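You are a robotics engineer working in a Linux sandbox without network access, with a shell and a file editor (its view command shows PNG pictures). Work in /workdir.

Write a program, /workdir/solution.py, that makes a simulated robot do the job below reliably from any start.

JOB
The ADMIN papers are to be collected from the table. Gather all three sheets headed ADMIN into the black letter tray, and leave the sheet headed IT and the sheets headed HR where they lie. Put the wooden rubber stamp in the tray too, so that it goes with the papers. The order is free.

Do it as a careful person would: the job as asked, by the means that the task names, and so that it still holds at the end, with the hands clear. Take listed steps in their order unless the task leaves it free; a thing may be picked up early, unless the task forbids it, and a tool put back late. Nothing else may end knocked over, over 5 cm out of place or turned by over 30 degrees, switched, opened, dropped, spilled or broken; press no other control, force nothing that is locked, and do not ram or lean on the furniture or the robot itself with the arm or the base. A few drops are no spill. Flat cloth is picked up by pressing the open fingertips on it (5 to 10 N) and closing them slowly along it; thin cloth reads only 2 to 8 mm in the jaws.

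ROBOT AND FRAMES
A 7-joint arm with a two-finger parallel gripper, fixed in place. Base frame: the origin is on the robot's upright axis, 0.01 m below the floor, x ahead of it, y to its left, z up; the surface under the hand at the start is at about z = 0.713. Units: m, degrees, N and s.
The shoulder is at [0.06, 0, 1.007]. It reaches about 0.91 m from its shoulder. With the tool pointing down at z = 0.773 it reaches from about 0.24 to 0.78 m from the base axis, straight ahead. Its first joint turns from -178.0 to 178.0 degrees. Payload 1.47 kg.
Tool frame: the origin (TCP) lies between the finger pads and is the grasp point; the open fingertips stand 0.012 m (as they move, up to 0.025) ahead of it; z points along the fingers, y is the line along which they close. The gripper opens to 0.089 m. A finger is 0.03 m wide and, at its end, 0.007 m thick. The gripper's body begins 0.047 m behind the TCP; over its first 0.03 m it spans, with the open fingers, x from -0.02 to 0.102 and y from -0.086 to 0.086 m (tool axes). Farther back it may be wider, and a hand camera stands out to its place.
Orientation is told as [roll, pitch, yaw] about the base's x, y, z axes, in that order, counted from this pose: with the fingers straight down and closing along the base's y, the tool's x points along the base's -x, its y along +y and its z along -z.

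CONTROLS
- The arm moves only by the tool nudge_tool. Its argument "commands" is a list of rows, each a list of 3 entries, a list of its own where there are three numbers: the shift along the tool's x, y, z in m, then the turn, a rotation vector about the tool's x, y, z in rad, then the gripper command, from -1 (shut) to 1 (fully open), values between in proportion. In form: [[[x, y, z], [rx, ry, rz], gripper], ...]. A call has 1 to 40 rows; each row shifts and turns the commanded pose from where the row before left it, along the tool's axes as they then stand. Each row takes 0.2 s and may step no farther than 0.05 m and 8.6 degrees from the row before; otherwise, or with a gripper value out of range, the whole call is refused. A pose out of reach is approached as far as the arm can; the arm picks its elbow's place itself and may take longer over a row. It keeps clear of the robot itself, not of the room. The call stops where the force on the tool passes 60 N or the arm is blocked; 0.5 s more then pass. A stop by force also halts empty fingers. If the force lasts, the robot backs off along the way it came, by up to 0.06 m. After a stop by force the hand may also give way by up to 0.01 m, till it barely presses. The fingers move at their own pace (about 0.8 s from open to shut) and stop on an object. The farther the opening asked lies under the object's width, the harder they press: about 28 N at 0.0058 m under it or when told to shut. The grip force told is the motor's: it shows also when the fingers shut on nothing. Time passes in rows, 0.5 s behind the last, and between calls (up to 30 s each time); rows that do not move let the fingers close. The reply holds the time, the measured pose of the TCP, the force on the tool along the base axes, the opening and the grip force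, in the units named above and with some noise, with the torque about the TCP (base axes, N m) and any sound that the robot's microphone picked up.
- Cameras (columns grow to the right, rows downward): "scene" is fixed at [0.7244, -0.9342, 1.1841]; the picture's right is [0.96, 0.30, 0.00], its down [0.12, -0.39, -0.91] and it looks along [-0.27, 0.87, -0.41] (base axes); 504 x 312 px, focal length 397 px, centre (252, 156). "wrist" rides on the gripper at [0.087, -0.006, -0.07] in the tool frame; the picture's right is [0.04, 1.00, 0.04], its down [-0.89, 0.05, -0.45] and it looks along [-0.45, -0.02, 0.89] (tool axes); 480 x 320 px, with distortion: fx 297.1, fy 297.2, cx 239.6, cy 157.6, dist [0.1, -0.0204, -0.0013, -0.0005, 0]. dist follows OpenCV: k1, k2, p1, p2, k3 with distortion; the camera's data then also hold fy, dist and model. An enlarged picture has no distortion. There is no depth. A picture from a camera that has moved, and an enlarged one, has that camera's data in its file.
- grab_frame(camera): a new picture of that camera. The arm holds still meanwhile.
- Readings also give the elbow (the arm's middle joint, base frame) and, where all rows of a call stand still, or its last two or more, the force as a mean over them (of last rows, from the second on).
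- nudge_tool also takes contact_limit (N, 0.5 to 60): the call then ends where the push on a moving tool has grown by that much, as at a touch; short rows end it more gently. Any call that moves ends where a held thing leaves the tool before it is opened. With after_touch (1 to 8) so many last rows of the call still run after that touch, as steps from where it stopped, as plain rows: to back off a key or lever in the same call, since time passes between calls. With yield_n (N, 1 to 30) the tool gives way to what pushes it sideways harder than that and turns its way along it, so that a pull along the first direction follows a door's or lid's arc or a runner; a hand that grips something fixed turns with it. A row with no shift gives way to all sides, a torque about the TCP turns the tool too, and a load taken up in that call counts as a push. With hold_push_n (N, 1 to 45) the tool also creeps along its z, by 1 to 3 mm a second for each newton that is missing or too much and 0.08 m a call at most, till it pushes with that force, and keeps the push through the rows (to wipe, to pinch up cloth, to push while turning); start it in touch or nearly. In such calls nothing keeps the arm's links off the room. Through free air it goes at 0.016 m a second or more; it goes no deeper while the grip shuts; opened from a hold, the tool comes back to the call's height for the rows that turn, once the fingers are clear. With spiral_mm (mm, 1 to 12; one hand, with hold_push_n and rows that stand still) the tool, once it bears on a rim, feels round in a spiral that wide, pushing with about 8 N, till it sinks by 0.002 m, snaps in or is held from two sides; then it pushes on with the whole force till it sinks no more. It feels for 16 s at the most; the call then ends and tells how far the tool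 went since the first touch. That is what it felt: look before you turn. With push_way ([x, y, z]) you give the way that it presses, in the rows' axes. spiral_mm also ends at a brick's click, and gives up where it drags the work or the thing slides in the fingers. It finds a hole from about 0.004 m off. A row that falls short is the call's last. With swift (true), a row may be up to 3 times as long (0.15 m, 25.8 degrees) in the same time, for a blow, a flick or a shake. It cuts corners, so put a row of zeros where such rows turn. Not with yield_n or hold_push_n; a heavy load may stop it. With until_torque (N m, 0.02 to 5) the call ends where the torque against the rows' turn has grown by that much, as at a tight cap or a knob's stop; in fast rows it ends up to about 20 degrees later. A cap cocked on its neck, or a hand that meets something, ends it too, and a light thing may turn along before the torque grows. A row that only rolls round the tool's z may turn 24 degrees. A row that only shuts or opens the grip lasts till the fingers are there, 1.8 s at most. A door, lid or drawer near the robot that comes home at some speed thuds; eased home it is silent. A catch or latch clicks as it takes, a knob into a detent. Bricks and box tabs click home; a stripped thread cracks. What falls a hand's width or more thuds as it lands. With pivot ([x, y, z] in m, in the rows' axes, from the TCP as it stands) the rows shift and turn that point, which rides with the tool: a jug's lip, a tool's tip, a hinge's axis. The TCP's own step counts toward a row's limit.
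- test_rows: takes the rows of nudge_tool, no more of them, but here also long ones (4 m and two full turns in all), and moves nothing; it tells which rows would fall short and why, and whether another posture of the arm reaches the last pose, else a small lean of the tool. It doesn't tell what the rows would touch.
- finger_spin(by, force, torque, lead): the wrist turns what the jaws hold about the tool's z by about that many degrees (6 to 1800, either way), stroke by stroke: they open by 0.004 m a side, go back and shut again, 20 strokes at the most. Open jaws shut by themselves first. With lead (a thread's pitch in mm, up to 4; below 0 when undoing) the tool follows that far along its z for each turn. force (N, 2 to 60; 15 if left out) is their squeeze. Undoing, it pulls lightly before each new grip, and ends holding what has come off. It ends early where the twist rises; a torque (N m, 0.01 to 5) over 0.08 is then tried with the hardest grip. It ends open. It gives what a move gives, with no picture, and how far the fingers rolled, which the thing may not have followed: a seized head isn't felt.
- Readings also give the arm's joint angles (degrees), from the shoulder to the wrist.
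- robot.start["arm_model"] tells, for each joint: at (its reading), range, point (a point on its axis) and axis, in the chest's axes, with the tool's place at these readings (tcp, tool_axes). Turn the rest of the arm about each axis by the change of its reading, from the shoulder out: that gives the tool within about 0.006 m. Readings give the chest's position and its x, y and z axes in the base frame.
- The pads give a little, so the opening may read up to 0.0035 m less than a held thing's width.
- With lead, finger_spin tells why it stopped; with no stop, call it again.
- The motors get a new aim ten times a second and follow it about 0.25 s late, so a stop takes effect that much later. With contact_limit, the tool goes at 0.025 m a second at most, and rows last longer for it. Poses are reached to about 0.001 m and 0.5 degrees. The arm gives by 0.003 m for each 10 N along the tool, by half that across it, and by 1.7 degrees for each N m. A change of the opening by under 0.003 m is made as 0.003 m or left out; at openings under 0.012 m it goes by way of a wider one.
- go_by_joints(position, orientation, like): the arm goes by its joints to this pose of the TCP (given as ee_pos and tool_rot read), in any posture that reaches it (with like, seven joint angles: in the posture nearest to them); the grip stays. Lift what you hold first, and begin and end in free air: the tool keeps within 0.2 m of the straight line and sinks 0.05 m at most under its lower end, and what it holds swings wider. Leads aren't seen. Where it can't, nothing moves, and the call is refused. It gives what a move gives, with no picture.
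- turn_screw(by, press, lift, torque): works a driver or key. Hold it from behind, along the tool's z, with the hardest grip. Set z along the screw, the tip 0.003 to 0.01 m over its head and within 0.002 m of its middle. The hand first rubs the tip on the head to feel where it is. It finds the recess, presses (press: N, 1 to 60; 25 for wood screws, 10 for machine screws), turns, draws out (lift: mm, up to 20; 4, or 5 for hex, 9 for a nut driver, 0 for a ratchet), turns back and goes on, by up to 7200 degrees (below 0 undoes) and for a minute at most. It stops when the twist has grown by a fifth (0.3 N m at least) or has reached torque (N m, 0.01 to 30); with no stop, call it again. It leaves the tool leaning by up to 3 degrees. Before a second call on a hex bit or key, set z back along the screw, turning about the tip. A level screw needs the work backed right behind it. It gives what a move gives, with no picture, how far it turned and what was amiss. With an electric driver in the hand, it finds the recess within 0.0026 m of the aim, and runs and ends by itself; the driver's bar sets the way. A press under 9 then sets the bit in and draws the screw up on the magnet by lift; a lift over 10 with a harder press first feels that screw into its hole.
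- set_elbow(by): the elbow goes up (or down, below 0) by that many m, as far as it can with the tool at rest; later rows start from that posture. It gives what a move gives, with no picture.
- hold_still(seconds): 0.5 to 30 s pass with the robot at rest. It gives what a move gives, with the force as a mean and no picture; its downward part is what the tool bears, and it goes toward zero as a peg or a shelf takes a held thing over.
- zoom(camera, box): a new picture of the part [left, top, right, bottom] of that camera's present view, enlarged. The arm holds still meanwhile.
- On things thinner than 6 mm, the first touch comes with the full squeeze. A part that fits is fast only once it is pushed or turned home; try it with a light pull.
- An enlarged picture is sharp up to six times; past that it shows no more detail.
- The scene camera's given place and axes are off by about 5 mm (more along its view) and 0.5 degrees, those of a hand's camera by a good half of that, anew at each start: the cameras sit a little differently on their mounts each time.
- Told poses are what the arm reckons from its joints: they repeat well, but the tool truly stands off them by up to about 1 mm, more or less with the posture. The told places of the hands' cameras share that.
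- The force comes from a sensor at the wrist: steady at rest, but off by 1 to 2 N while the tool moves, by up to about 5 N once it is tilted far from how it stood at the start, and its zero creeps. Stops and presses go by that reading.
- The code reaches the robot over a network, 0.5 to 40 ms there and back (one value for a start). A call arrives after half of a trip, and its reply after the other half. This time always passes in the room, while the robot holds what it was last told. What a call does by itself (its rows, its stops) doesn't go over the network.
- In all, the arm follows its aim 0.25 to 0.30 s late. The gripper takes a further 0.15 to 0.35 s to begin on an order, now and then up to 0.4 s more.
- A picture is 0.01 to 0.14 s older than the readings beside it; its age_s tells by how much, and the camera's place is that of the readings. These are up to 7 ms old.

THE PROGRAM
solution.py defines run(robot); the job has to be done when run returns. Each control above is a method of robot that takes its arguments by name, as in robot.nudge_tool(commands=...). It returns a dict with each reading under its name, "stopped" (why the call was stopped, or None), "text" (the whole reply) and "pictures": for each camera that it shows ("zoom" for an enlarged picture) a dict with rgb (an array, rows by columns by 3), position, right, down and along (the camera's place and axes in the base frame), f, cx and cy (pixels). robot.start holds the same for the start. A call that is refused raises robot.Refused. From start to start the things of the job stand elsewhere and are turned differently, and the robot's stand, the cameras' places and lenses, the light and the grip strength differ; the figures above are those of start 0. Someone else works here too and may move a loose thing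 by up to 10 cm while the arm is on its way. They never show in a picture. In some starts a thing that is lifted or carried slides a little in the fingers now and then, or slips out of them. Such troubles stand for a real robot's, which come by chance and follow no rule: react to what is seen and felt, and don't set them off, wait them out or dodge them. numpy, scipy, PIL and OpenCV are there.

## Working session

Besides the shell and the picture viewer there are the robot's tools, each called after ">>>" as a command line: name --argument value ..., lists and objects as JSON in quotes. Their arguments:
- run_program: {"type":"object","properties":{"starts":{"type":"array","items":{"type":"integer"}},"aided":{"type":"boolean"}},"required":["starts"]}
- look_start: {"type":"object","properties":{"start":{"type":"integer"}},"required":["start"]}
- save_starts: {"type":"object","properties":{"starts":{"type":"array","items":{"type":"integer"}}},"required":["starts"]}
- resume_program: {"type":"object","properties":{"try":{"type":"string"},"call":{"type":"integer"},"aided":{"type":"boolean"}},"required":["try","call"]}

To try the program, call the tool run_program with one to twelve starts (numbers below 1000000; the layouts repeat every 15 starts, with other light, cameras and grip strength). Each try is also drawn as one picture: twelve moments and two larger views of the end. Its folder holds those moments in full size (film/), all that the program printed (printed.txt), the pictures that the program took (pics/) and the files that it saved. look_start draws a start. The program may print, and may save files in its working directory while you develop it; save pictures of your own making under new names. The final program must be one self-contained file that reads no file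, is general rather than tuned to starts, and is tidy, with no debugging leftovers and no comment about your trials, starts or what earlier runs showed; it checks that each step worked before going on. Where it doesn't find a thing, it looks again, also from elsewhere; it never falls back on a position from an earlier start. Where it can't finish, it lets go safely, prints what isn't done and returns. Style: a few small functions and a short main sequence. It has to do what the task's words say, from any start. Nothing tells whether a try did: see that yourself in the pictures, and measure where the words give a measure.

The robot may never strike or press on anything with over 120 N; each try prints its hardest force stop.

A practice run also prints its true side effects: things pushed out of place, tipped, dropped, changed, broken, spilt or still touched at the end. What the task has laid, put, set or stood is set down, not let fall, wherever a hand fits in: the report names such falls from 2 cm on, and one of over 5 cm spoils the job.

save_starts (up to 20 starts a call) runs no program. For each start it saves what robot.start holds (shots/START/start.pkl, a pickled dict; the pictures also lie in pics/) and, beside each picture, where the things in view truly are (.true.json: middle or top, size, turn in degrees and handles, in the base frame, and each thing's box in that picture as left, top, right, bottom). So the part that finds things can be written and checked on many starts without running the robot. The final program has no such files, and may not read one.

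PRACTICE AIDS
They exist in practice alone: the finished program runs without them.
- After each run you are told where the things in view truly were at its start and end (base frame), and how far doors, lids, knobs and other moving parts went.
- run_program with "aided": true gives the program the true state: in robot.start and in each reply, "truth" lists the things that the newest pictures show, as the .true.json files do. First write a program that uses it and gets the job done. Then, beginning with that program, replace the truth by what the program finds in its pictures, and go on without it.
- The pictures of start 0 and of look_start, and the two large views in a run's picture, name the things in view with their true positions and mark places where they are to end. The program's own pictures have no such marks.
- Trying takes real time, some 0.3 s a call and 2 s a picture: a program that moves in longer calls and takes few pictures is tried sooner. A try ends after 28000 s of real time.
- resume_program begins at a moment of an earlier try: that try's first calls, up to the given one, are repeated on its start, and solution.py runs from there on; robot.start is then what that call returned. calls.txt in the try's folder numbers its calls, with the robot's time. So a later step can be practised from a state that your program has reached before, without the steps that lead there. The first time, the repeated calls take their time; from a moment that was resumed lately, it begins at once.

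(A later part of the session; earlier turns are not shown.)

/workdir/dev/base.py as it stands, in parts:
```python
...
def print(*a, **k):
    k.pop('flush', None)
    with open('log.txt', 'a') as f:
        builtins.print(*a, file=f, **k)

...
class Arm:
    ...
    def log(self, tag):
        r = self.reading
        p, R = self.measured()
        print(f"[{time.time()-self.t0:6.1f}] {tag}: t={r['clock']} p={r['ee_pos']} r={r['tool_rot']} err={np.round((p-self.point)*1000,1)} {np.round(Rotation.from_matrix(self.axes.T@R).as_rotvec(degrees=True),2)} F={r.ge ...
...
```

>>> run_program --starts '[2,7,14]' --aided true

```text
start 2: the program ran to its end; ended at 181 s after 107 calls; force stops 0; side effects: none; picture: runs/006_start2/film.png
truly, at the start (base frame, m): document middle [0.489, 0.005, 0.796], its own corners [[0.436, -0.18, 0.796], [0.645, -0.107, 0.796], [0.543, 0.189, 0.798], [0.334, 0.117, 0.797]], 100% lying open; tray top [0.607, -0.41, 0.8], turned -94.0 degrees; document middle [0.586, 0.022, 0.797], its own corners [[0.533, -0.163, 0.797], [0.742, -0.09, 0.796], [0.639, 0.206, 0.797], [0.43, 0.133, 0.797]], 100% lying open; document middle [0.681, 0.039, 0.796], its own corners [[0.615, -0.141, 0.796], [0.829, -0.083, 0.802], [0.746, 0.219, 0.799], [0.533, 0.161, 0.796]], 100% lying open; rubber stamp middle [0.311, -0.528, 0.837], turned -175.0 degrees
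truly, at the end (base frame, m): document middle [0.601, -0.4, 0.829], its own corners [[0.74, -0.514, 0.876], [0.751, -0.307, 0.886], [0.456, -0.286, 0.834], [0.447, -0.502, 0.803]], 91% lying open; tray top [0.607, -0.41, 0.8], turned -94.0 degrees; document middle [0.604, -0.402, 0.821], its own corners [[0.748, -0.521, 0.832], [0.761, -0.313, 0.873], [0.459, -0.281, 0.828], [0.447, -0.499, 0.8]], 96% lying open; document middle [0.597, -0.407, 0.838], its own corners [[0.733, -0.524, 0.885], [0.704, -0.316, 0.942], [0.459, -0.289, 0.832], [0.451, -0.507, 0.803]], 84% lying open; rubber stamp middle [0.546, -0.41, 0.843], turned -149.0 degrees; letter tray middle [0.607, -0.41, 0.828], turned -94.0 degrees
truly, parts that move: punch lever turns from 0 (shut) to 30 (open) degrees: -0 at the start, -0 to -0 on the way, -0 at the end; silver clip jaw turns from 0 (shut) to 30 (open) degrees: -0 at the start, -0 to -0 on the way, -0 at the end; black clip jaw turns from 0 (shut) to 30 (open) degrees: -0 at the start, -0 to -0 on the way, -0 at the end; punch pins slides from 0 (shut) to 9 (open) mm: -0 at the start, -0 to -0 on the way, -0 at the end

start 7: the program ran to its end; ended at 182 s after 107 calls; force stops 0; side effects: none; picture: runs/006_start7/film.png
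truly, at the start (base frame, m): document middle [0.492, 0.099, 0.772], its own corners [[0.461, -0.086, 0.772], [0.656, 0.008, 0.772], [0.522, 0.284, 0.774], [0.328, 0.19, 0.772]], 100% lying open; tray top [0.741, -0.372, 0.775], turned 104.0 degrees; document middle [0.583, 0.126, 0.773], its own corners [[0.553, -0.058, 0.773], [0.748, 0.037, 0.772], [0.613, 0.311, 0.772], [0.419, 0.216, 0.772]], 100% lying open; document middle [0.673, 0.154, 0.772], its own corners [[0.631, -0.028, 0.772], [0.831, 0.053, 0.777], [0.716, 0.337, 0.774], [0.516, 0.255, 0.772]], 100% lying open; rubber stamp middle [0.4, -0.2, 0.812], turned 149.0 degrees
truly, at the end (base frame, m): document middle [0.717, -0.356, 0.784], its own corners [[0.891, -0.42, 0.776], [0.834, -0.22, 0.814], [0.55, -0.292, 0.824], [0.597, -0.497, 0.787]], 99% lying open; tray top [0.741, -0.372, 0.775], turned 104.0 degrees; document middle [0.756, -0.307, 0.808], its own corners [[0.855, -0.453, 0.781], [0.932, -0.26, 0.781], [0.672, -0.194, 0.916], [0.574, -0.342, 0.798]], 88% lying open; document middle [0.766, -0.406, 0.823], its own corners [[0.903, -0.345, 0.896], [0.73, -0.253, 0.846], [0.613, -0.489, 0.795], [0.8, -0.557, 0.875]], 73% lying open; rubber stamp middle [0.684, -0.385, 0.82], turned 148.0 degrees; letter tray middle [0.741, -0.372, 0.804], turned 104.0 degrees; punch lever middle [0.655, -0.639, 0.839], turned to -0.0 degrees (shut 0.0, open 30.0); zero key middle [0.758, -0.588, 0.787], slid to -0.0 (shut 0.0, open 0.002); seven key middle [0.839, -0.561, 0.787], slid to -0.0 (shut 0.0, open 0.002); two key middle [0.784, -0.588, 0.787], slid to -0.0 (shut 0.0, open 0.002)
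truly, parts that move: punch lever turns from 0 (shut) to 30 (open) degrees: -0 at the start, -0 to -0 on the way, -0 at the end; clear key slides from 0 (shut) to 2 (open) mm: -0 at the start, -0 to -0 on the way, -0 at the end; one key slides from 0 (shut) to 2 (open) mm: -0 at the start, -0 to -0 on the way, -0 at the end; four key slides from 0 (shut) to 2 (open) mm: -0 at the start, -0 to -0 on the way, -0 at the end; zero key slides from 0 (shut) to 2 (open) mm: -0 at the start, -0 to -0 on the way, -0 at the end; three key slides from 0 (shut) to 2 (open) mm: -0 at the start, -0 to -0 on the way, -0 at the end; six key slides from 0 (shut) to 2 (open) mm: -0 at the start, -0 to -0 on the way, -0 at the end; nine key slides from 0 (shut) to 2 (open) mm: -0 at the start, -0 to -0 on the way, -0 at the end

start 14: the program ran to its end; ended at 177 s after 106 calls; force stops 0; side effects: none; picture: runs/006_start14/film.png
truly, at the start (base frame, m): document middle [0.463, 0.051, 0.722], its own corners [[0.435, -0.122, 0.722], [0.617, -0.033, 0.722], [0.49, 0.224, 0.724], [0.308, 0.134, 0.722]], 100% lying open; tray top [0.638, -0.325, 0.725], turned 172.0 degrees; document middle [0.548, 0.077, 0.723], its own corners [[0.522, -0.096, 0.723], [0.703, -0.005, 0.722], [0.575, 0.251, 0.722], [0.394, 0.16, 0.722]], 100% lying open; document middle [0.632, 0.104, 0.722], its own corners [[0.594, -0.067, 0.722], [0.78, 0.011, 0.727], [0.67, 0.275, 0.724], [0.484, 0.197, 0.722]], 100% lying open; rubber stamp middle [0.315, -0.341, 0.759], turned 49.0 degrees; letter tray middle [0.638, -0.325, 0.751], turned 172.0 degrees; lid middle [0.474, -0.68, 0.924], turned -64.0 degrees
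truly, at the end (base frame, m): document middle [0.623, -0.323, 0.749], its own corners [[0.513, -0.44, 0.793], [0.689, -0.472, 0.768], [0.745, -0.21, 0.738], [0.549, -0.173, 0.74]], 88% lying open; tray top [0.638, -0.325, 0.725], turned 172.0 degrees; document middle [0.631, -0.328, 0.736], its own corners [[0.51, -0.444, 0.753], [0.695, -0.485, 0.733], [0.756, -0.21, 0.729], [0.557, -0.176, 0.729]], 96% lying open; document middle [0.622, -0.305, 0.77], its own corners [[0.505, -0.424, 0.802], [0.668, -0.359, 0.897], [0.748, -0.205, 0.751], [0.55, -0.171, 0.757]], 70% lying open; rubber stamp middle [0.66, -0.264, 0.777], turned 82.0 degrees; letter tray middle [0.638, -0.325, 0.751], turned 172.0 degrees; lid middle [0.474, -0.68, 0.924], turned -64.0 degrees
truly, parts that move: punch lever turns from 0 (shut) to 30 (open) degrees: -0 at the start, -0 to -0 on the way, -0 at the end; black clip jaw turns from 0 (shut) to 30 (open) degrees: -0 at the start, -0 to -0 on the way, -0 at the end; clear key slides from 0 (shut) to 2 (open) mm: -0 at the start, -0 to -0 on the way, -0 at the end; one key slides from 0 (shut) to 2 (open) mm: -0 at the start, -0 to -0 on the way, -0 at the end; four key slides from 0 (shut) to 2 (open) mm: -0 at the start, -0 to -0 on the way, -0 at the end; zero key slides from 0 (shut) to 2 (open) mm: -0 at the start, -0 to -0 on the way, -0 at the end; seven key slides from 0 (shut) to 2 (open) mm: -0 at the start, -0 to -0 on the way, -0 at the end; two key slides from 0 (shut) to 2 (open) mm: -0 at the start, -0 to -0 on the way, -0 at the end
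```

```bash
cd /workdir; ls runs/006_start2; cat > dev/zooms.py <<'EOF'
import sys,glob,json
from PIL import Image
import numpy as np
out=sys.argv[1]; n=int(sys.argv[2]); ims=[]
for d in sys.argv[3:]:
    sp=json.load(open(d+'/pics/000_scene.json'))['position']
    for f in sorted(glob.glob(d+'/pics/*zoom.png')):
        if np.allclose(json.load(open(f[:-3]+'json'))['position'],sp,atol=1e-3): ims.append(Image.open(f).convert('RGB'))
w=1500//n; h=w*312//504
M=Image.new('RGB',(w*n,h*((len(ims)+n-1)//n)))
for k,i in enumerate(ims): M.paste(i.resize((w,h),Image.LANCZOS),((k%n)*w,(k//n)*h))
M.save(out)
EOF
python3 dev/zooms.py v/a.png 6 runs/006_start2 runs/006_start7 runs/006_start14
(cat dev/base.py; echo "TWIST = 0"; cat dev/e4.py) > solution.py
```

```text
calls.txt
film
film.png
log.txt
pics
printed.txt
shots.pkl
solution.py
```

View /workdir/v/a.png

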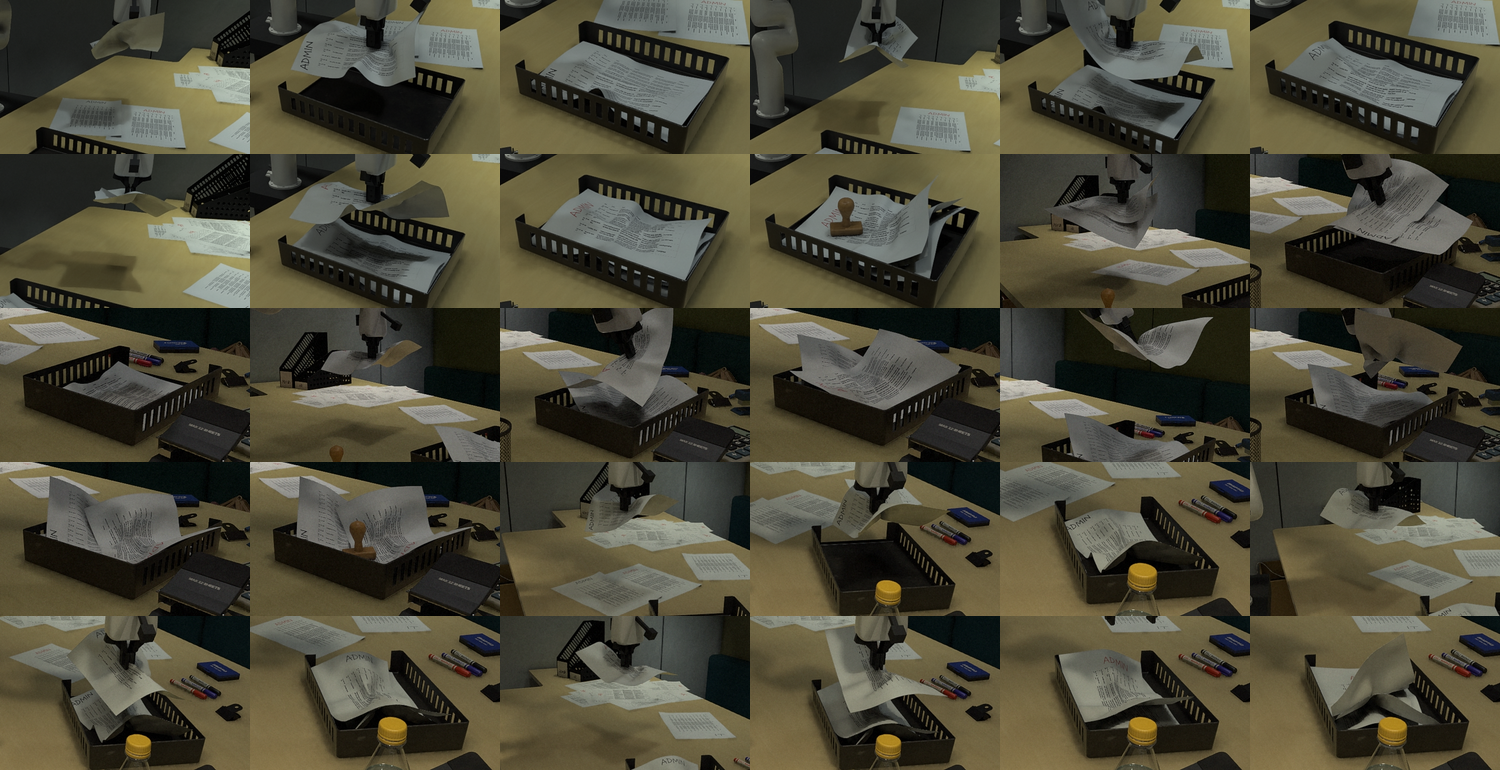

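>>> run_program --starts '[2,7,14,10]' --aided true

```text
start 2: the program ran to its end; ended at 173 s after 107 calls; force stops 0; side effects: none; picture: runs/007_start2/film.png
truly, at the start (base frame, m): document middle [0.489, 0.005, 0.796], its own corners [[0.436, -0.18, 0.796], [0.645, -0.107, 0.796], [0.543, 0.189, 0.798], [0.334, 0.117, 0.797]], 100% lying open; tray top [0.607, -0.41, 0.8], turned -94.0 degrees; document middle [0.586, 0.022, 0.797], its own corners [[0.533, -0.163, 0.797], [0.742, -0.09, 0.796], [0.639, 0.206, 0.797], [0.43, 0.133, 0.797]], 100% lying open; document middle [0.681, 0.039, 0.796], its own corners [[0.615, -0.141, 0.796], [0.829, -0.083, 0.802], [0.746, 0.219, 0.799], [0.533, 0.161, 0.796]], 100% lying open; rubber stamp middle [0.311, -0.528, 0.837], turned -175.0 degrees
truly, at the end (base frame, m): document middle [0.571, -0.412, 0.811], its own corners [[0.453, -0.293, 0.848], [0.426, -0.487, 0.864], [0.712, -0.538, 0.827], [0.734, -0.319, 0.8]], 99% lying open; tray top [0.607, -0.41, 0.8], turned -94.0 degrees; document middle [0.551, -0.412, 0.808], its own corners [[0.397, -0.303, 0.826], [0.43, -0.503, 0.879], [0.705, -0.523, 0.8], [0.705, -0.302, 0.8]], 100% lying open; document middle [0.595, -0.413, 0.812], its own corners [[0.452, -0.306, 0.831], [0.457, -0.517, 0.84], [0.743, -0.525, 0.826], [0.746, -0.306, 0.8]], 98% lying open; rubber stamp middle [0.541, -0.406, 0.847], turned -148.0 degrees; letter tray middle [0.607, -0.41, 0.828], turned -94.0 degrees
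truly, parts that move: punch lever turns from 0 (shut) to 30 (open) degrees: -0 at the start, -0 to -0 on the way, -0 at the end; silver clip jaw turns from 0 (shut) to 30 (open) degrees: -0 at the start, -0 to -0 on the way, -0 at the end; black clip jaw turns from 0 (shut) to 30 (open) degrees: -0 at the start, -0 to -0 on the way, -0 at the end

start 7: the program ran to its end; ended at 176 s after 107 calls; force stops 0; side effects: none; picture: runs/007_start7/film.png
truly, at the start (base frame, m): document middle [0.492, 0.099, 0.772], its own corners [[0.461, -0.086, 0.772], [0.656, 0.008, 0.772], [0.522, 0.284, 0.774], [0.328, 0.19, 0.772]], 100% lying open; tray top [0.741, -0.372, 0.775], turned 104.0 degrees; document middle [0.583, 0.126, 0.773], its own corners [[0.553, -0.058, 0.773], [0.748, 0.037, 0.772], [0.613, 0.311, 0.772], [0.419, 0.216, 0.772]], 100% lying open; document middle [0.673, 0.154, 0.772], its own corners [[0.631, -0.028, 0.772], [0.831, 0.053, 0.777], [0.716, 0.337, 0.774], [0.516, 0.255, 0.772]], 100% lying open; rubber stamp middle [0.4, -0.2, 0.812], turned 149.0 degrees
truly, at the end (base frame, m): document middle [0.738, -0.367, 0.781], its own corners [[0.573, -0.289, 0.786], [0.615, -0.5, 0.781], [0.901, -0.446, 0.784], [0.862, -0.234, 0.776]], 100% lying open; tray top [0.741, -0.372, 0.775], turned 104.0 degrees; document middle [0.719, -0.363, 0.779], its own corners [[0.548, -0.296, 0.795], [0.601, -0.505, 0.777], [0.892, -0.43, 0.777], [0.837, -0.22, 0.776]], 100% lying open; document middle [0.743, -0.38, 0.787], its own corners [[0.604, -0.282, 0.788], [0.61, -0.498, 0.784], [0.907, -0.456, 0.787], [0.848, -0.248, 0.777]], 93% lying open; rubber stamp middle [0.683, -0.393, 0.82], turned 146.0 degrees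; letter tray middle [0.741, -0.372, 0.804], turned 104.0 degrees; clear key middle [0.758, -0.56, 0.787], slid to -0.0 (shut 0.0, open 0.002); punch lever middle [0.655, -0.639, 0.839], turned to -0.0 degrees (shut 0.0, open 30.0); one key middle [0.785, -0.56, 0.787], slid to -0.0 (shut 0.0, open 0.002); four key middle [0.812, -0.561, 0.787], slid to -0.0 (shut 0.0, open 0.002); zero key middle [0.758, -0.588, 0.787], slid to -0.0 (shut 0.0, open 0.002)
truly, parts that move: punch lever turns from 0 (shut) to 30 (open) degrees: -0 at the start, -0 to -0 on the way, -0 at the end; clear key slides from 0 (shut) to 2 (open) mm: -0 at the start, -0 to -0 on the way, -0 at the end; one key slides from 0 (shut) to 2 (open) mm: -0 at the start, -0 to -0 on the way, -0 at the end; four key slides from 0 (shut) to 2 (open) mm: -0 at the start, -0 to -0 on the way, -0 at the end; zero key slides from 0 (shut) to 2 (open) mm: -0 at the start, -0 to -0 on the way, -0 at the end; three key slides from 0 (shut) to 2 (open) mm: -0 at the start, -0 to -0 on the way, -0 at the end; six key slides from 0 (shut) to 2 (open) mm: -0 at the start, -0 to -0 on the way, -0 at the end; nine key slides from 0 (shut) to 2 (open) mm: -0 at the start, -0 to -0 on the way, -0 at the end

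start 14: the program ran to its end; ended at 170 s after 106 calls; force stops 0; side effects: none; picture: runs/007_start14/film.png
truly, at the start (base frame, m): document middle [0.463, 0.051, 0.722], its own corners [[0.435, -0.122, 0.722], [0.617, -0.033, 0.722], [0.49, 0.224, 0.724], [0.308, 0.134, 0.722]], 100% lying open; tray top [0.638, -0.325, 0.725], turned 172.0 degrees; document middle [0.548, 0.077, 0.723], its own corners [[0.522, -0.096, 0.723], [0.703, -0.005, 0.722], [0.575, 0.251, 0.722], [0.394, 0.16, 0.722]], 100% lying open; document middle [0.632, 0.104, 0.722], its own corners [[0.594, -0.067, 0.722], [0.78, 0.011, 0.727], [0.67, 0.275, 0.724], [0.484, 0.197, 0.722]], 100% lying open; rubber stamp middle [0.315, -0.341, 0.759], turned 49.0 degrees; letter tray middle [0.638, -0.325, 0.751], turned 172.0 degrees; lid middle [0.474, -0.68, 0.924], turned -64.0 degrees
truly, at the end (base frame, m): document middle [0.637, -0.328, 0.727], its own corners [[0.514, -0.446, 0.725], [0.714, -0.48, 0.728], [0.76, -0.21, 0.73], [0.56, -0.177, 0.727]], 100% lying open; tray top [0.638, -0.325, 0.725], turned 172.0 degrees; document middle [0.638, -0.329, 0.726], its own corners [[0.518, -0.451, 0.725], [0.719, -0.479, 0.725], [0.758, -0.207, 0.725], [0.558, -0.179, 0.725]], 100% lying open; document middle [0.637, -0.327, 0.729], its own corners [[0.517, -0.445, 0.726], [0.717, -0.477, 0.731], [0.755, -0.204, 0.731], [0.554, -0.181, 0.727]], 100% lying open; rubber stamp middle [0.647, -0.266, 0.763], turned 83.0 degrees; letter tray middle [0.638, -0.325, 0.751], turned 172.0 degrees; lid middle [0.474, -0.68, 0.924], turned -64.0 degrees
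truly, parts that move: punch lever turns from 0 (shut) to 30 (open) degrees: -0 at the start, -0 to -0 on the way, -0 at the end; black clip jaw turns from 0 (shut) to 30 (open) degrees: -0 at the start, -0 to -0 on the way, -0 at the end; clear key slides from 0 (shut) to 2 (open) mm: -0 at the start, -0 to -0 on the way, -0 at the end; one key slides from 0 (shut) to 2 (open) mm: -0 at the start, -0 to -0 on the way, -0 at the end; four key slides from 0 (shut) to 2 (open) mm: -0 at the start, -0 to -0 on the way, -0 at the end; zero key slides from 0 (shut) to 2 (open) mm: -0 at the start, -0 to -0 on the way, -0 at the end; seven key slides from 0 (shut) to 2 (open) mm: -0 at the start, -0 to -0 on the way, -0 at the end

start 10: the program ran to its end; ended at 172 s after 107 calls; force stops 0; side effects: none; picture: runs/007_start10/film.png
truly, at the start (base frame, m): document middle [0.367, -0.297, 0.813], its own corners [[0.208, -0.411, 0.813], [0.422, -0.485, 0.813], [0.526, -0.183, 0.815], [0.312, -0.109, 0.813]], 100% lying open; tray top [0.205, -0.737, 0.817], turned 131.0 degrees; document middle [0.456, -0.344, 0.814], its own corners [[0.297, -0.459, 0.814], [0.511, -0.531, 0.813], [0.614, -0.229, 0.813], [0.4, -0.156, 0.813]], 100% lying open; document middle [0.542, -0.389, 0.813], its own corners [[0.377, -0.493, 0.813], [0.585, -0.58, 0.819], [0.708, -0.286, 0.816], [0.5, -0.198, 0.813]], 100% lying open; rubber stamp middle [0.08, -0.508, 0.854], turned 69.0 degrees
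truly, at the end (base frame, m): document middle [0.224, -0.721, 0.82], its own corners [[0.031, -0.727, 0.818], [0.169, -0.906, 0.819], [0.417, -0.713, 0.826], [0.278, -0.535, 0.818]], 100% lying open; tray top [0.205, -0.737, 0.817], turned 131.0 degrees; document middle [0.221, -0.717, 0.818], its own corners [[0.028, -0.735, 0.818], [0.177, -0.905, 0.817], [0.414, -0.697, 0.817], [0.264, -0.528, 0.817]], 100% lying open; document middle [0.212, -0.736, 0.825], its own corners [[0.024, -0.74, 0.818], [0.162, -0.919, 0.824], [0.401, -0.724, 0.823], [0.252, -0.554, 0.822]], 100% lying open; rubber stamp middle [0.253, -0.702, 0.865], turned 85.0 degrees; letter tray middle [0.205, -0.737, 0.85], turned 131.0 degrees
truly, parts that move: black clip jaw turns from 0 (shut) to 30 (open) degrees: -0 at the start, -0 to -0 on the way, -0 at the end; clear key slides from 0 (shut) to 2 (open) mm: -0 at the start, -0 to -0 on the way, -0 at the end; punch lever turns from 0 (shut) to 30 (open) degrees: -0 at the start, -0 to -0 on the way, -0 at the end; one key slides from 0 (shut) to 2 (open) mm: -0 at the start, -0 to -0 on the way, -0 at the end; four key slides from 0 (shut) to 2 (open) mm: -0 at the start, -0 to -0 on the way, -0 at the end; zero key slides from 0 (shut) to 2 (open) mm: -0 at the start, -0 to -0 on the way, -0 at the end; two key slides from 0 (shut) to 2 (open) mm: -0 at the start, -0 to -0 on the way, -0 at the end; seven key slides from 0 (shut) to 2 (open) mm: -0 at the start, -0 to -0 on the way, -0 at the end
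```

```bash
cd /workdir; python3 dev/zooms.py v/a.png 5 runs/007_start2 runs/007_start7 runs/007_start14 runs/007_start10
```

```text
(no output)
```

View /workdir/v/a.png

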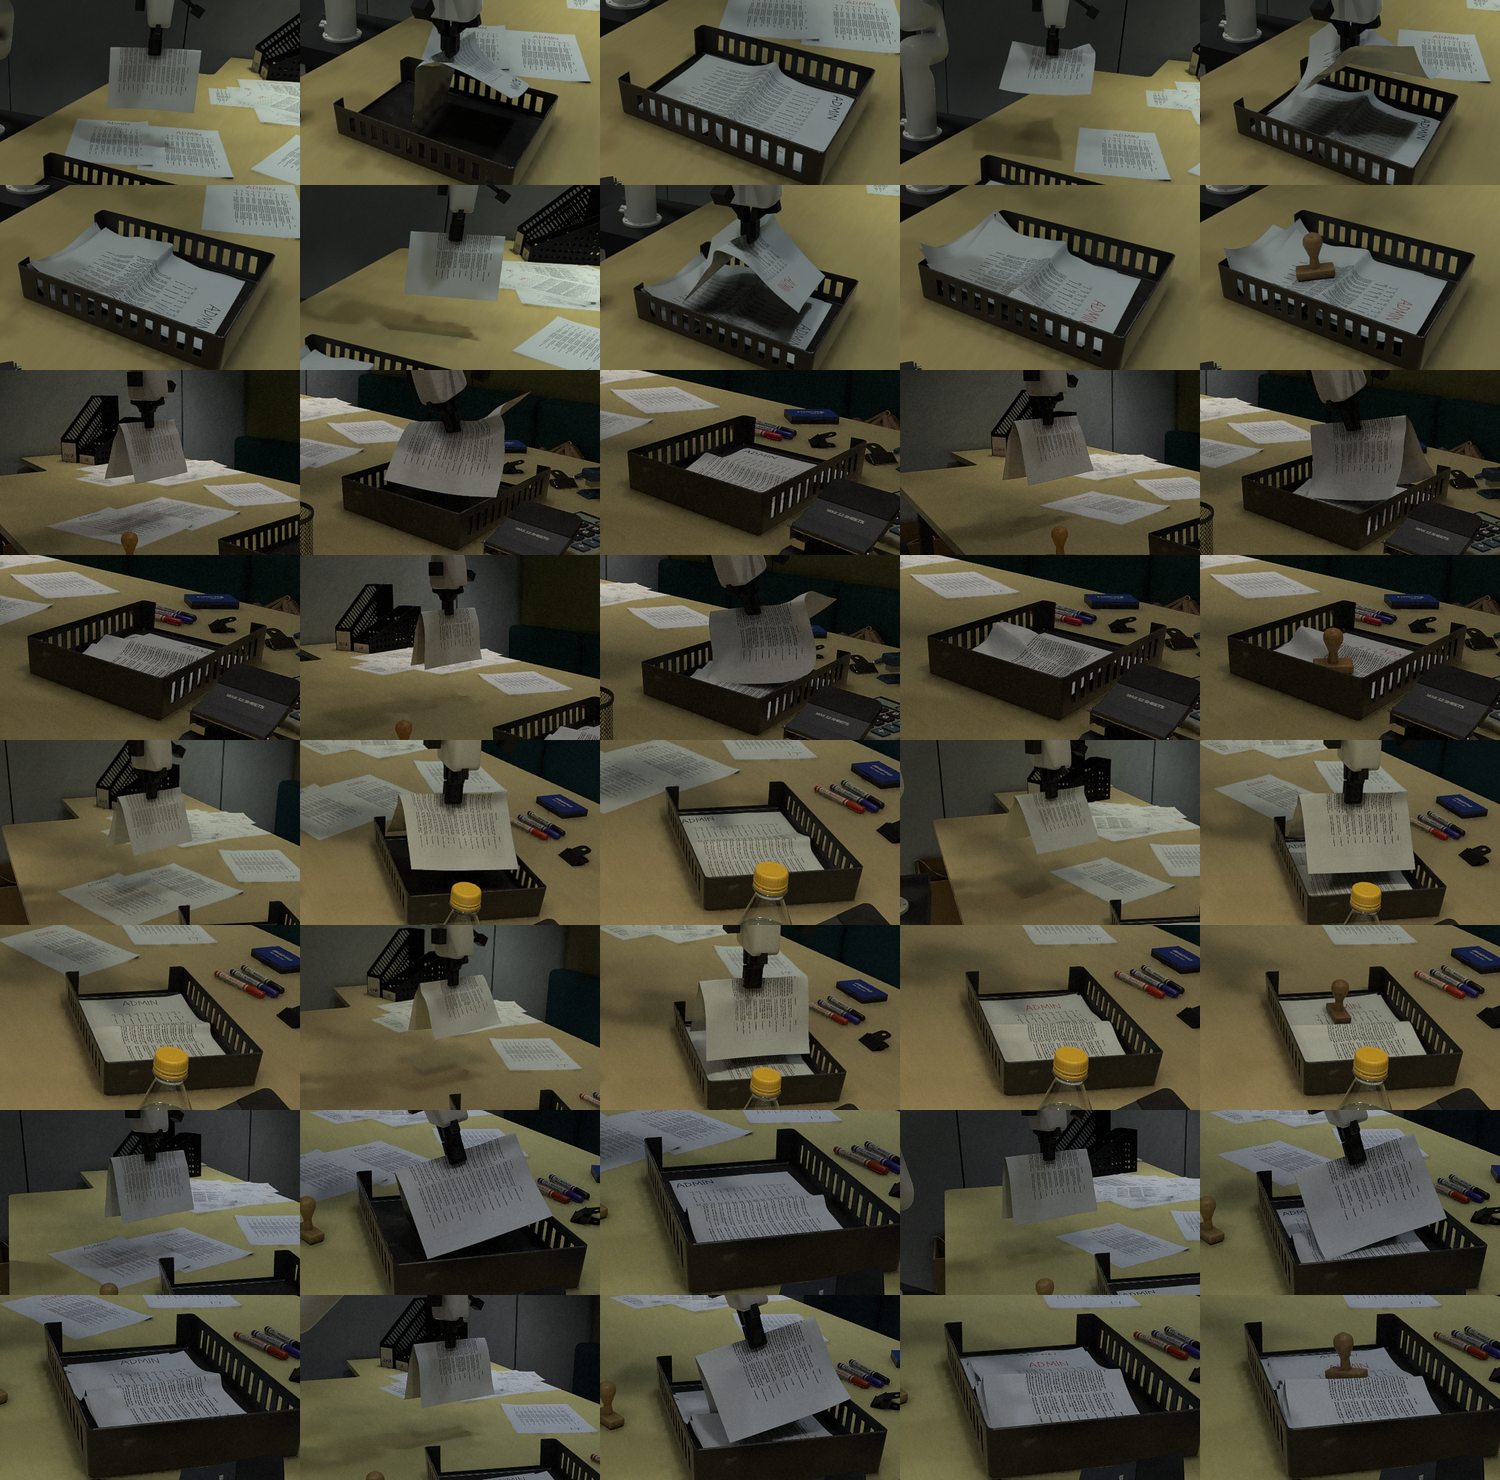

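```bash
cd /workdir; cat > dev/trace.py <<'EOF'
import sys,re
seen=[]
for l in open(sys.argv[1]+'/log.txt'):
    if l.startswith('['):
        m=re.match(r'\[.*?\] (.*?): t=(\S+) p=(\[.*?\]) r=(\[.*?\]).* o=(\S+)',l)
        last=' '.join(m.groups())
    elif l.strip().startswith('doc'):
        v=eval(l.split('doc ')[1].split(' top')[0])
        if not any(max(abs(a-b) for a,b in zip(v,s))<0.004 for s in seen):
            if last: print(last); last=None
            print('    ',l.strip()[4:]); seen.append(v)
EOF
python3 dev/trace.py runs/007_start2 | tail -n +5;  python3 dev/trace.py runs/007_start10 | tail -n +5 | head -12; grep -c "stop=s" runs/007*/log.txt; grep "look" runs/007_start10/log.txt | sed -E 's/ err.*J=/ J=/' | cut -c9- | head -9
```

```text
lift 54.9 [0.5845, 0.0203, 1.0626] [0.1, 0.0, -160.6] 0.0016
     [0.586, 0.022, 0.975] top 1.057 yaw 19.3 w 0.220 l 0.071 open 0.22 cz [0.902, 0.903, 0.906, 0.906]
carry 58.8 [0.6062, -0.4108, 1.0711] [-9.3, 5.8, 85.7] 0.0016
     [0.637, -0.42, 1.012] top 1.096 yaw -87.9 w 0.217 l 0.195 open 0.47 cz [0.902, 0.921, 1.082, 0.983]
move 60.3 [0.6055, -0.4107, 0.9706] [-1.9, 1.4, 86.1] 0.0016
     [0.629, -0.415, 0.908] top 0.983 yaw -91.6 w 0.216 l 0.195 open 0.53 cz [0.814, 0.811, 0.955, 0.875]
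leave 68.4 [0.6062, -0.4113, 1.0699] [-9.0, 5.8, 85.6] 0.0697
     [0.605, -0.412, 0.804] top 0.831 yaw -93.9 w 0.222 l 0.298 open 0.98 cz [0.804, 0.8, 0.8, 0.8]
lift 91.7 [0.4878, 0.0025, 1.0628] [0.0, -0.2, -161.7] 0.0016
     [0.484, 0.002, 1.012] top 1.068 yaw 18.8 w 0.211 l 0.245 open 0.76 cz [0.972, 0.977, 1.032, 0.944]
carry 95.8 [0.6074, -0.4107, 1.0703] [-9.1, 5.9, 85.6] 0.0016
     [0.615, -0.414, 1.036] top 1.145 yaw -88.5 w 0.192 l 0.271 open 0.7 cz [0.995, 0.948, 1.145, 1.016]
move 97.3 [0.6065, -0.4116, 0.9704] [-2.0, 1.4, 85.8] 0.0016
     [0.61, -0.412, 0.936] top 1.024 yaw -90.3 w 0.191 l 0.272 open 0.74 cz [0.921, 0.85, 1.024, 0.911]
leave 105.6 [0.6062, -0.4106, 1.0709] [-9.1, 6.0, 85.5] 0.0697
     [0.59, -0.41, 0.816] top 0.85 yaw -96.4 w 0.217 l 0.299 open 0.99 cz [0.826, 0.85, 0.817, 0.802]
     [0.573, -0.41, 0.807] top 0.853 yaw -92.8 w 0.214 l 0.284 open 0.95 cz [0.843, 0.853, 0.8, 0.8]
lift 130.3 [0.6791, 0.035, 1.0593] [0.1, -0.1, -165.3] 0.0016
     [0.682, 0.033, 0.974] top 1.053 yaw 13.1 w 0.220 l 0.090 open 0.29 cz [0.903, 0.908, 0.901, 0.904]
     [1.01, 0.098, 0.796] top 0.802 yaw -18.4 w 0.221 l 0.313 open 1.0 cz [0.797, 0.798, 0.796, 0.802]
carry 134.4 [0.6067, -0.4104, 1.0723] [-9.0, 6.0, 85.4] 0.0016
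     [0.616, -0.422, 1.014] top 1.083 yaw -91.9 w 0.213 l 0.233 open 0.7 cz [0.964, 0.944, 1.033, 0.964]
move 136.5 [0.6066, -0.411, 0.972] [-2.0, 1.4, 86.0] 0.0016
     [0.61, -0.417, 0.913] top 0.972 yaw -92.2 w 0.212 l 0.234 open 0.71 cz [0.888, 0.841, 0.909, 0.861]
leave 144.7 [0.6063, -0.4117, 1.0701] [-9.1, 5.8, 85.6] 0.0697
     [0.563, -0.41, 0.818] top 0.878 yaw -95.5 w 0.208 l 0.291 open 0.97 cz [0.868, 0.878, 0.812, 0.8]
     [0.546, -0.411, 0.809] top 0.879 yaw -90.6 w 0.216 l 0.291 open 0.97 cz [0.813, 0.879, 0.8, 0.8]
     [0.588, -0.414, 0.821] top 0.862 yaw -90.6 w 0.216 l 0.295 open 0.97 cz [0.854, 0.862, 0.811, 0.8]
look tray 173.4 [0.5588, -0.3826, 1.202] [0.3, 21.9, 143.2] 0.0888
     [0.571, -0.412, 0.811] top 0.864 yaw -97.7 w 0.209 l 0.289 open 0.99 cz [0.848, 0.864, 0.827, 0.8]
     [0.551, -0.412, 0.808] top 0.879 yaw -91.9 w 0.213 l 0.296 open 1.0 cz [0.826, 0.879, 0.8, 0.8]
     [0.595, -0.413, 0.812] top 0.84 yaw -90.8 w 0.216 l 0.291 open 0.98 cz [0.831, 0.84, 0.826, 0.8]
lift 55.8 [0.4543, -0.3436, 1.0813] [0.3, -0.2, 161.4] 0.0016
     [0.455, -0.345, 0.993] top 1.076 yaw -19.2 w 0.224 l 0.075 open 0.24 cz [0.922, 0.922, 0.918, 0.922]
carry 61.0 [0.2051, -0.7378, 1.0846] [14.0, 22.9, 134.1] 0.0016
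     [0.212, -0.777, 1.012] top 1.123 yaw -53.0 w 0.224 l 0.124 open 0.37 cz [0.938, 0.999, 0.979, 0.891]
move 63.5 [0.2033, -0.7383, 0.9862] [9.1, 15.4, 132.2] 0.0016
     [0.208, -0.765, 0.909] top 1.01 yaw -50.6 w 0.215 l 0.160 open 0.44 cz [0.837, 0.888, 0.866, 0.817]
leave 71.0 [0.2034, -0.738, 1.0852] [13.9, 22.5, 134.0] 0.0694
     [0.206, -0.745, 0.82] top 0.839 yaw -48.6 w 0.226 l 0.306 open 1.0 cz [0.819, 0.817, 0.817, 0.818]
lift 92.7 [0.3658, -0.2983, 1.0804] [0.2, 0.0, 161.0] 0.0016
     [0.367, -0.298, 0.992] top 1.075 yaw -20.4 w 0.224 l 0.070 open 0.22 cz [0.917, 0.921, 0.919, 0.921]
carry 97.2 [0.2044, -0.7381, 1.0849] [13.9, 22.6, 134.0] 0.0016
     [0.218, -0.772, 1.006] top 1.12 yaw -49.6 w 0.222 l 0.084 open 0.27 cz [0.904, 0.987, 0.976, 0.892]
runs/007_start10/log.txt:4
runs/007_start14/log.txt:4
runs/007_start2/log.txt:4
runs/007_start7/log.txt:4
 look survey: t=6.0 p=[0.2073, -0.4226, 1.2807] r=[0.1, 34.4, 110.1] J=[-81, -25, 6, 103, 5, 68, -4] stop= 
 look survey: t=8.2 p=[0.4452, -0.2283, 1.2797] r=[0.2, 34.5, 150.1] J=[-63, -27, 21, 102, 17, 69, -12] stop= 
 look survey: t=10.4 p=[0.5012, 0.0717, 1.28] r=[0.1, 34.0, -170.0] J=[-44, -32, 32, 101, 29, 74, -21] stop= 
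 look survey: t=12.5 p=[0.3512, 0.3379, 1.2797] r=[0.4, 34.3, -130.0] J=[-15, -37, 36, 101, 37, 78, -26] stop= 
 look calib: t=22.1 p=[0.4129, -0.3337, 1.2182] r=[0.1, 8.6, -6.5] J=[-61, 27, 43, 40, -25, 125, 152] stop= 
 look calib: t=30.3 p=[0.4497, -0.3014, 1.2179] r=[0.0, 8.3, -75.3] J=[-67, 39, 81, 35, -41, 130, -123] stop= 
 look tray: t=37.3 p=[0.1932, -0.7069, 1.2116] r=[0.2, 34.6, 101.4] J=[-107, 43, 67, 46, -51, 76, 15] stop= 
 look pile: t=40.7 p=[0.4088, -0.313, 1.2179] r=[0.1, 21.8, 138.9] J=[-144, 33, 129, 97, -34, 84, 24] stop= 
 look tray: t=73.4 p=[0.1923, -0.7073, 1.2075] r=[0.0, 34.5, 101.3] J=[-107, 40, 59, 48, -42, 72, 14] stop= 
```

```bash
cd /workdir; python3 dev/trace.py runs/007_start14 | tail -n +5 | cut -c1-78; python3 - <<'EOF'
import pickle,numpy as np
from PIL import Image
S=pickle.load(open('runs/007_start14/shots.pkl','rb'))
print([t for t,_ in S])
idx=[1,2,3,4,5,6,7,9,10,11,12,14,16,28,29,30,31,32,33,34]
M=Image.new('RGB',(384*4,256*5))
for k,i in enumerate(idx):
    p=list(S[i][1]['pictures'].values())[0]
    M.paste(Image.fromarray(p['rgb']).resize((384,256),Image.LANCZOS),((k%4)*384,(k//4)*256))
M.save('v/a.png')
print({k:v for k,v in S[10][1]['pictures']['zoom'].items() if k!='rgb'}, S[10][1]['pictures']['zoom']['rgb'].shape)
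EOF
```

```text
lift 52.3 [0.5473, 0.0767, 0.99] [0.1, 0.0, -153.7] 0.0016
     [0.548, 0.077, 0.913] top 0.983 yaw 25.6 w 0.202 l 0.110 open 0.4 cz [0.8
     [0.634, 0.099, 0.722] top 0.727 yaw 21.9 w 0.203 l 0.287 open 1.0 cz [0.7
carry 56.1 [0.6376, -0.3257, 0.9961] [0.3, 0.0, 172.1] 0.0016
     [0.638, -0.325, 0.933] top 0.991 yaw -7.4 w 0.200 l 0.190 open 0.67 cz [0
move 57.5 [0.6369, -0.327, 0.8959] [0.4, 0.0, 172.1] 0.0016
     [0.638, -0.327, 0.833] top 0.891 yaw -7.1 w 0.200 l 0.190 open 0.67 cz [0
leave 65.7 [0.6375, -0.3264, 0.9953] [0.3, -0.1, 172.1] 0.07
     [0.639, -0.327, 0.728] top 0.745 yaw -9.4 w 0.202 l 0.272 open 1.0 cz [0.
lift 90.9 [0.4625, 0.0471, 0.9885] [0.3, -0.1, -154.4] 0.0016
     [0.463, 0.049, 0.916] top 0.983 yaw 25.9 w 0.201 l 0.150 open 0.52 cz [0.
carry 94.9 [0.636, -0.326, 0.9971] [-0.1, 0.1, 172.0] 0.0016
     [0.638, -0.325, 0.927] top 0.991 yaw -7.5 w 0.200 l 0.162 open 0.56 cz [0
move 96.4 [0.6368, -0.3272, 0.897] [0.0, 0.0, 172.0] 0.0016
     [0.638, -0.327, 0.826] top 0.891 yaw -7.5 w 0.200 l 0.160 open 0.55 cz [0
lift 125.7 [0.6327, 0.0983, 0.9861] [0.0, 0.1, -158.7] 0.0016
     [0.637, 0.094, 0.91] top 0.979 yaw 21.0 w 0.200 l 0.122 open 0.42 cz [0.8
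     [0.924, 0.196, 0.722] top 0.727 yaw -11.0 w 0.202 l 0.286 open 1.0 cz [0.
carry 129.6 [0.6362, -0.3256, 0.9975] [0.1, 0.1, 171.6] 0.0016
     [0.639, -0.322, 0.922] top 0.99 yaw -6.9 w 0.200 l 0.131 open 0.44 cz [0.
move 131.0 [0.6363, -0.3269, 0.8973] [0.2, 0.2, 171.6] 0.0016
     [0.639, -0.325, 0.822] top 0.89 yaw -6.5 w 0.199 l 0.133 open 0.44 cz [0.
['start', 'survey', 'survey', 'survey', 'survey', 'calib', 'calib', 'tray', 'scene', 'pile', 'head0', 'head1', 'held', 'sceneheld', 'tray', 'scene', 'pile', 'head0', 'head1', 'held', 'sceneheld', 'tray', 'scene', 'pile', 'head0', 'head1', 'held', 'sceneheld', 'tray', 'stamp', 'stamp', 'stampnear', 'stampat', 'stampheld', 'tray']
{'position': array([0.5509, 0.074 , 1.2223]), 'right': array([ 0.0698, -0.9964, -0.0492]), 'down': array([-0.9665, -0.0798,  0.2439]), 'along': array([-0.247 ,  0.0306, -0.9686]), 'f': 639.4, 'cx': 345.8, 'cy': 260.1, 'age_s': 0.049} (320, 480, 3)
```

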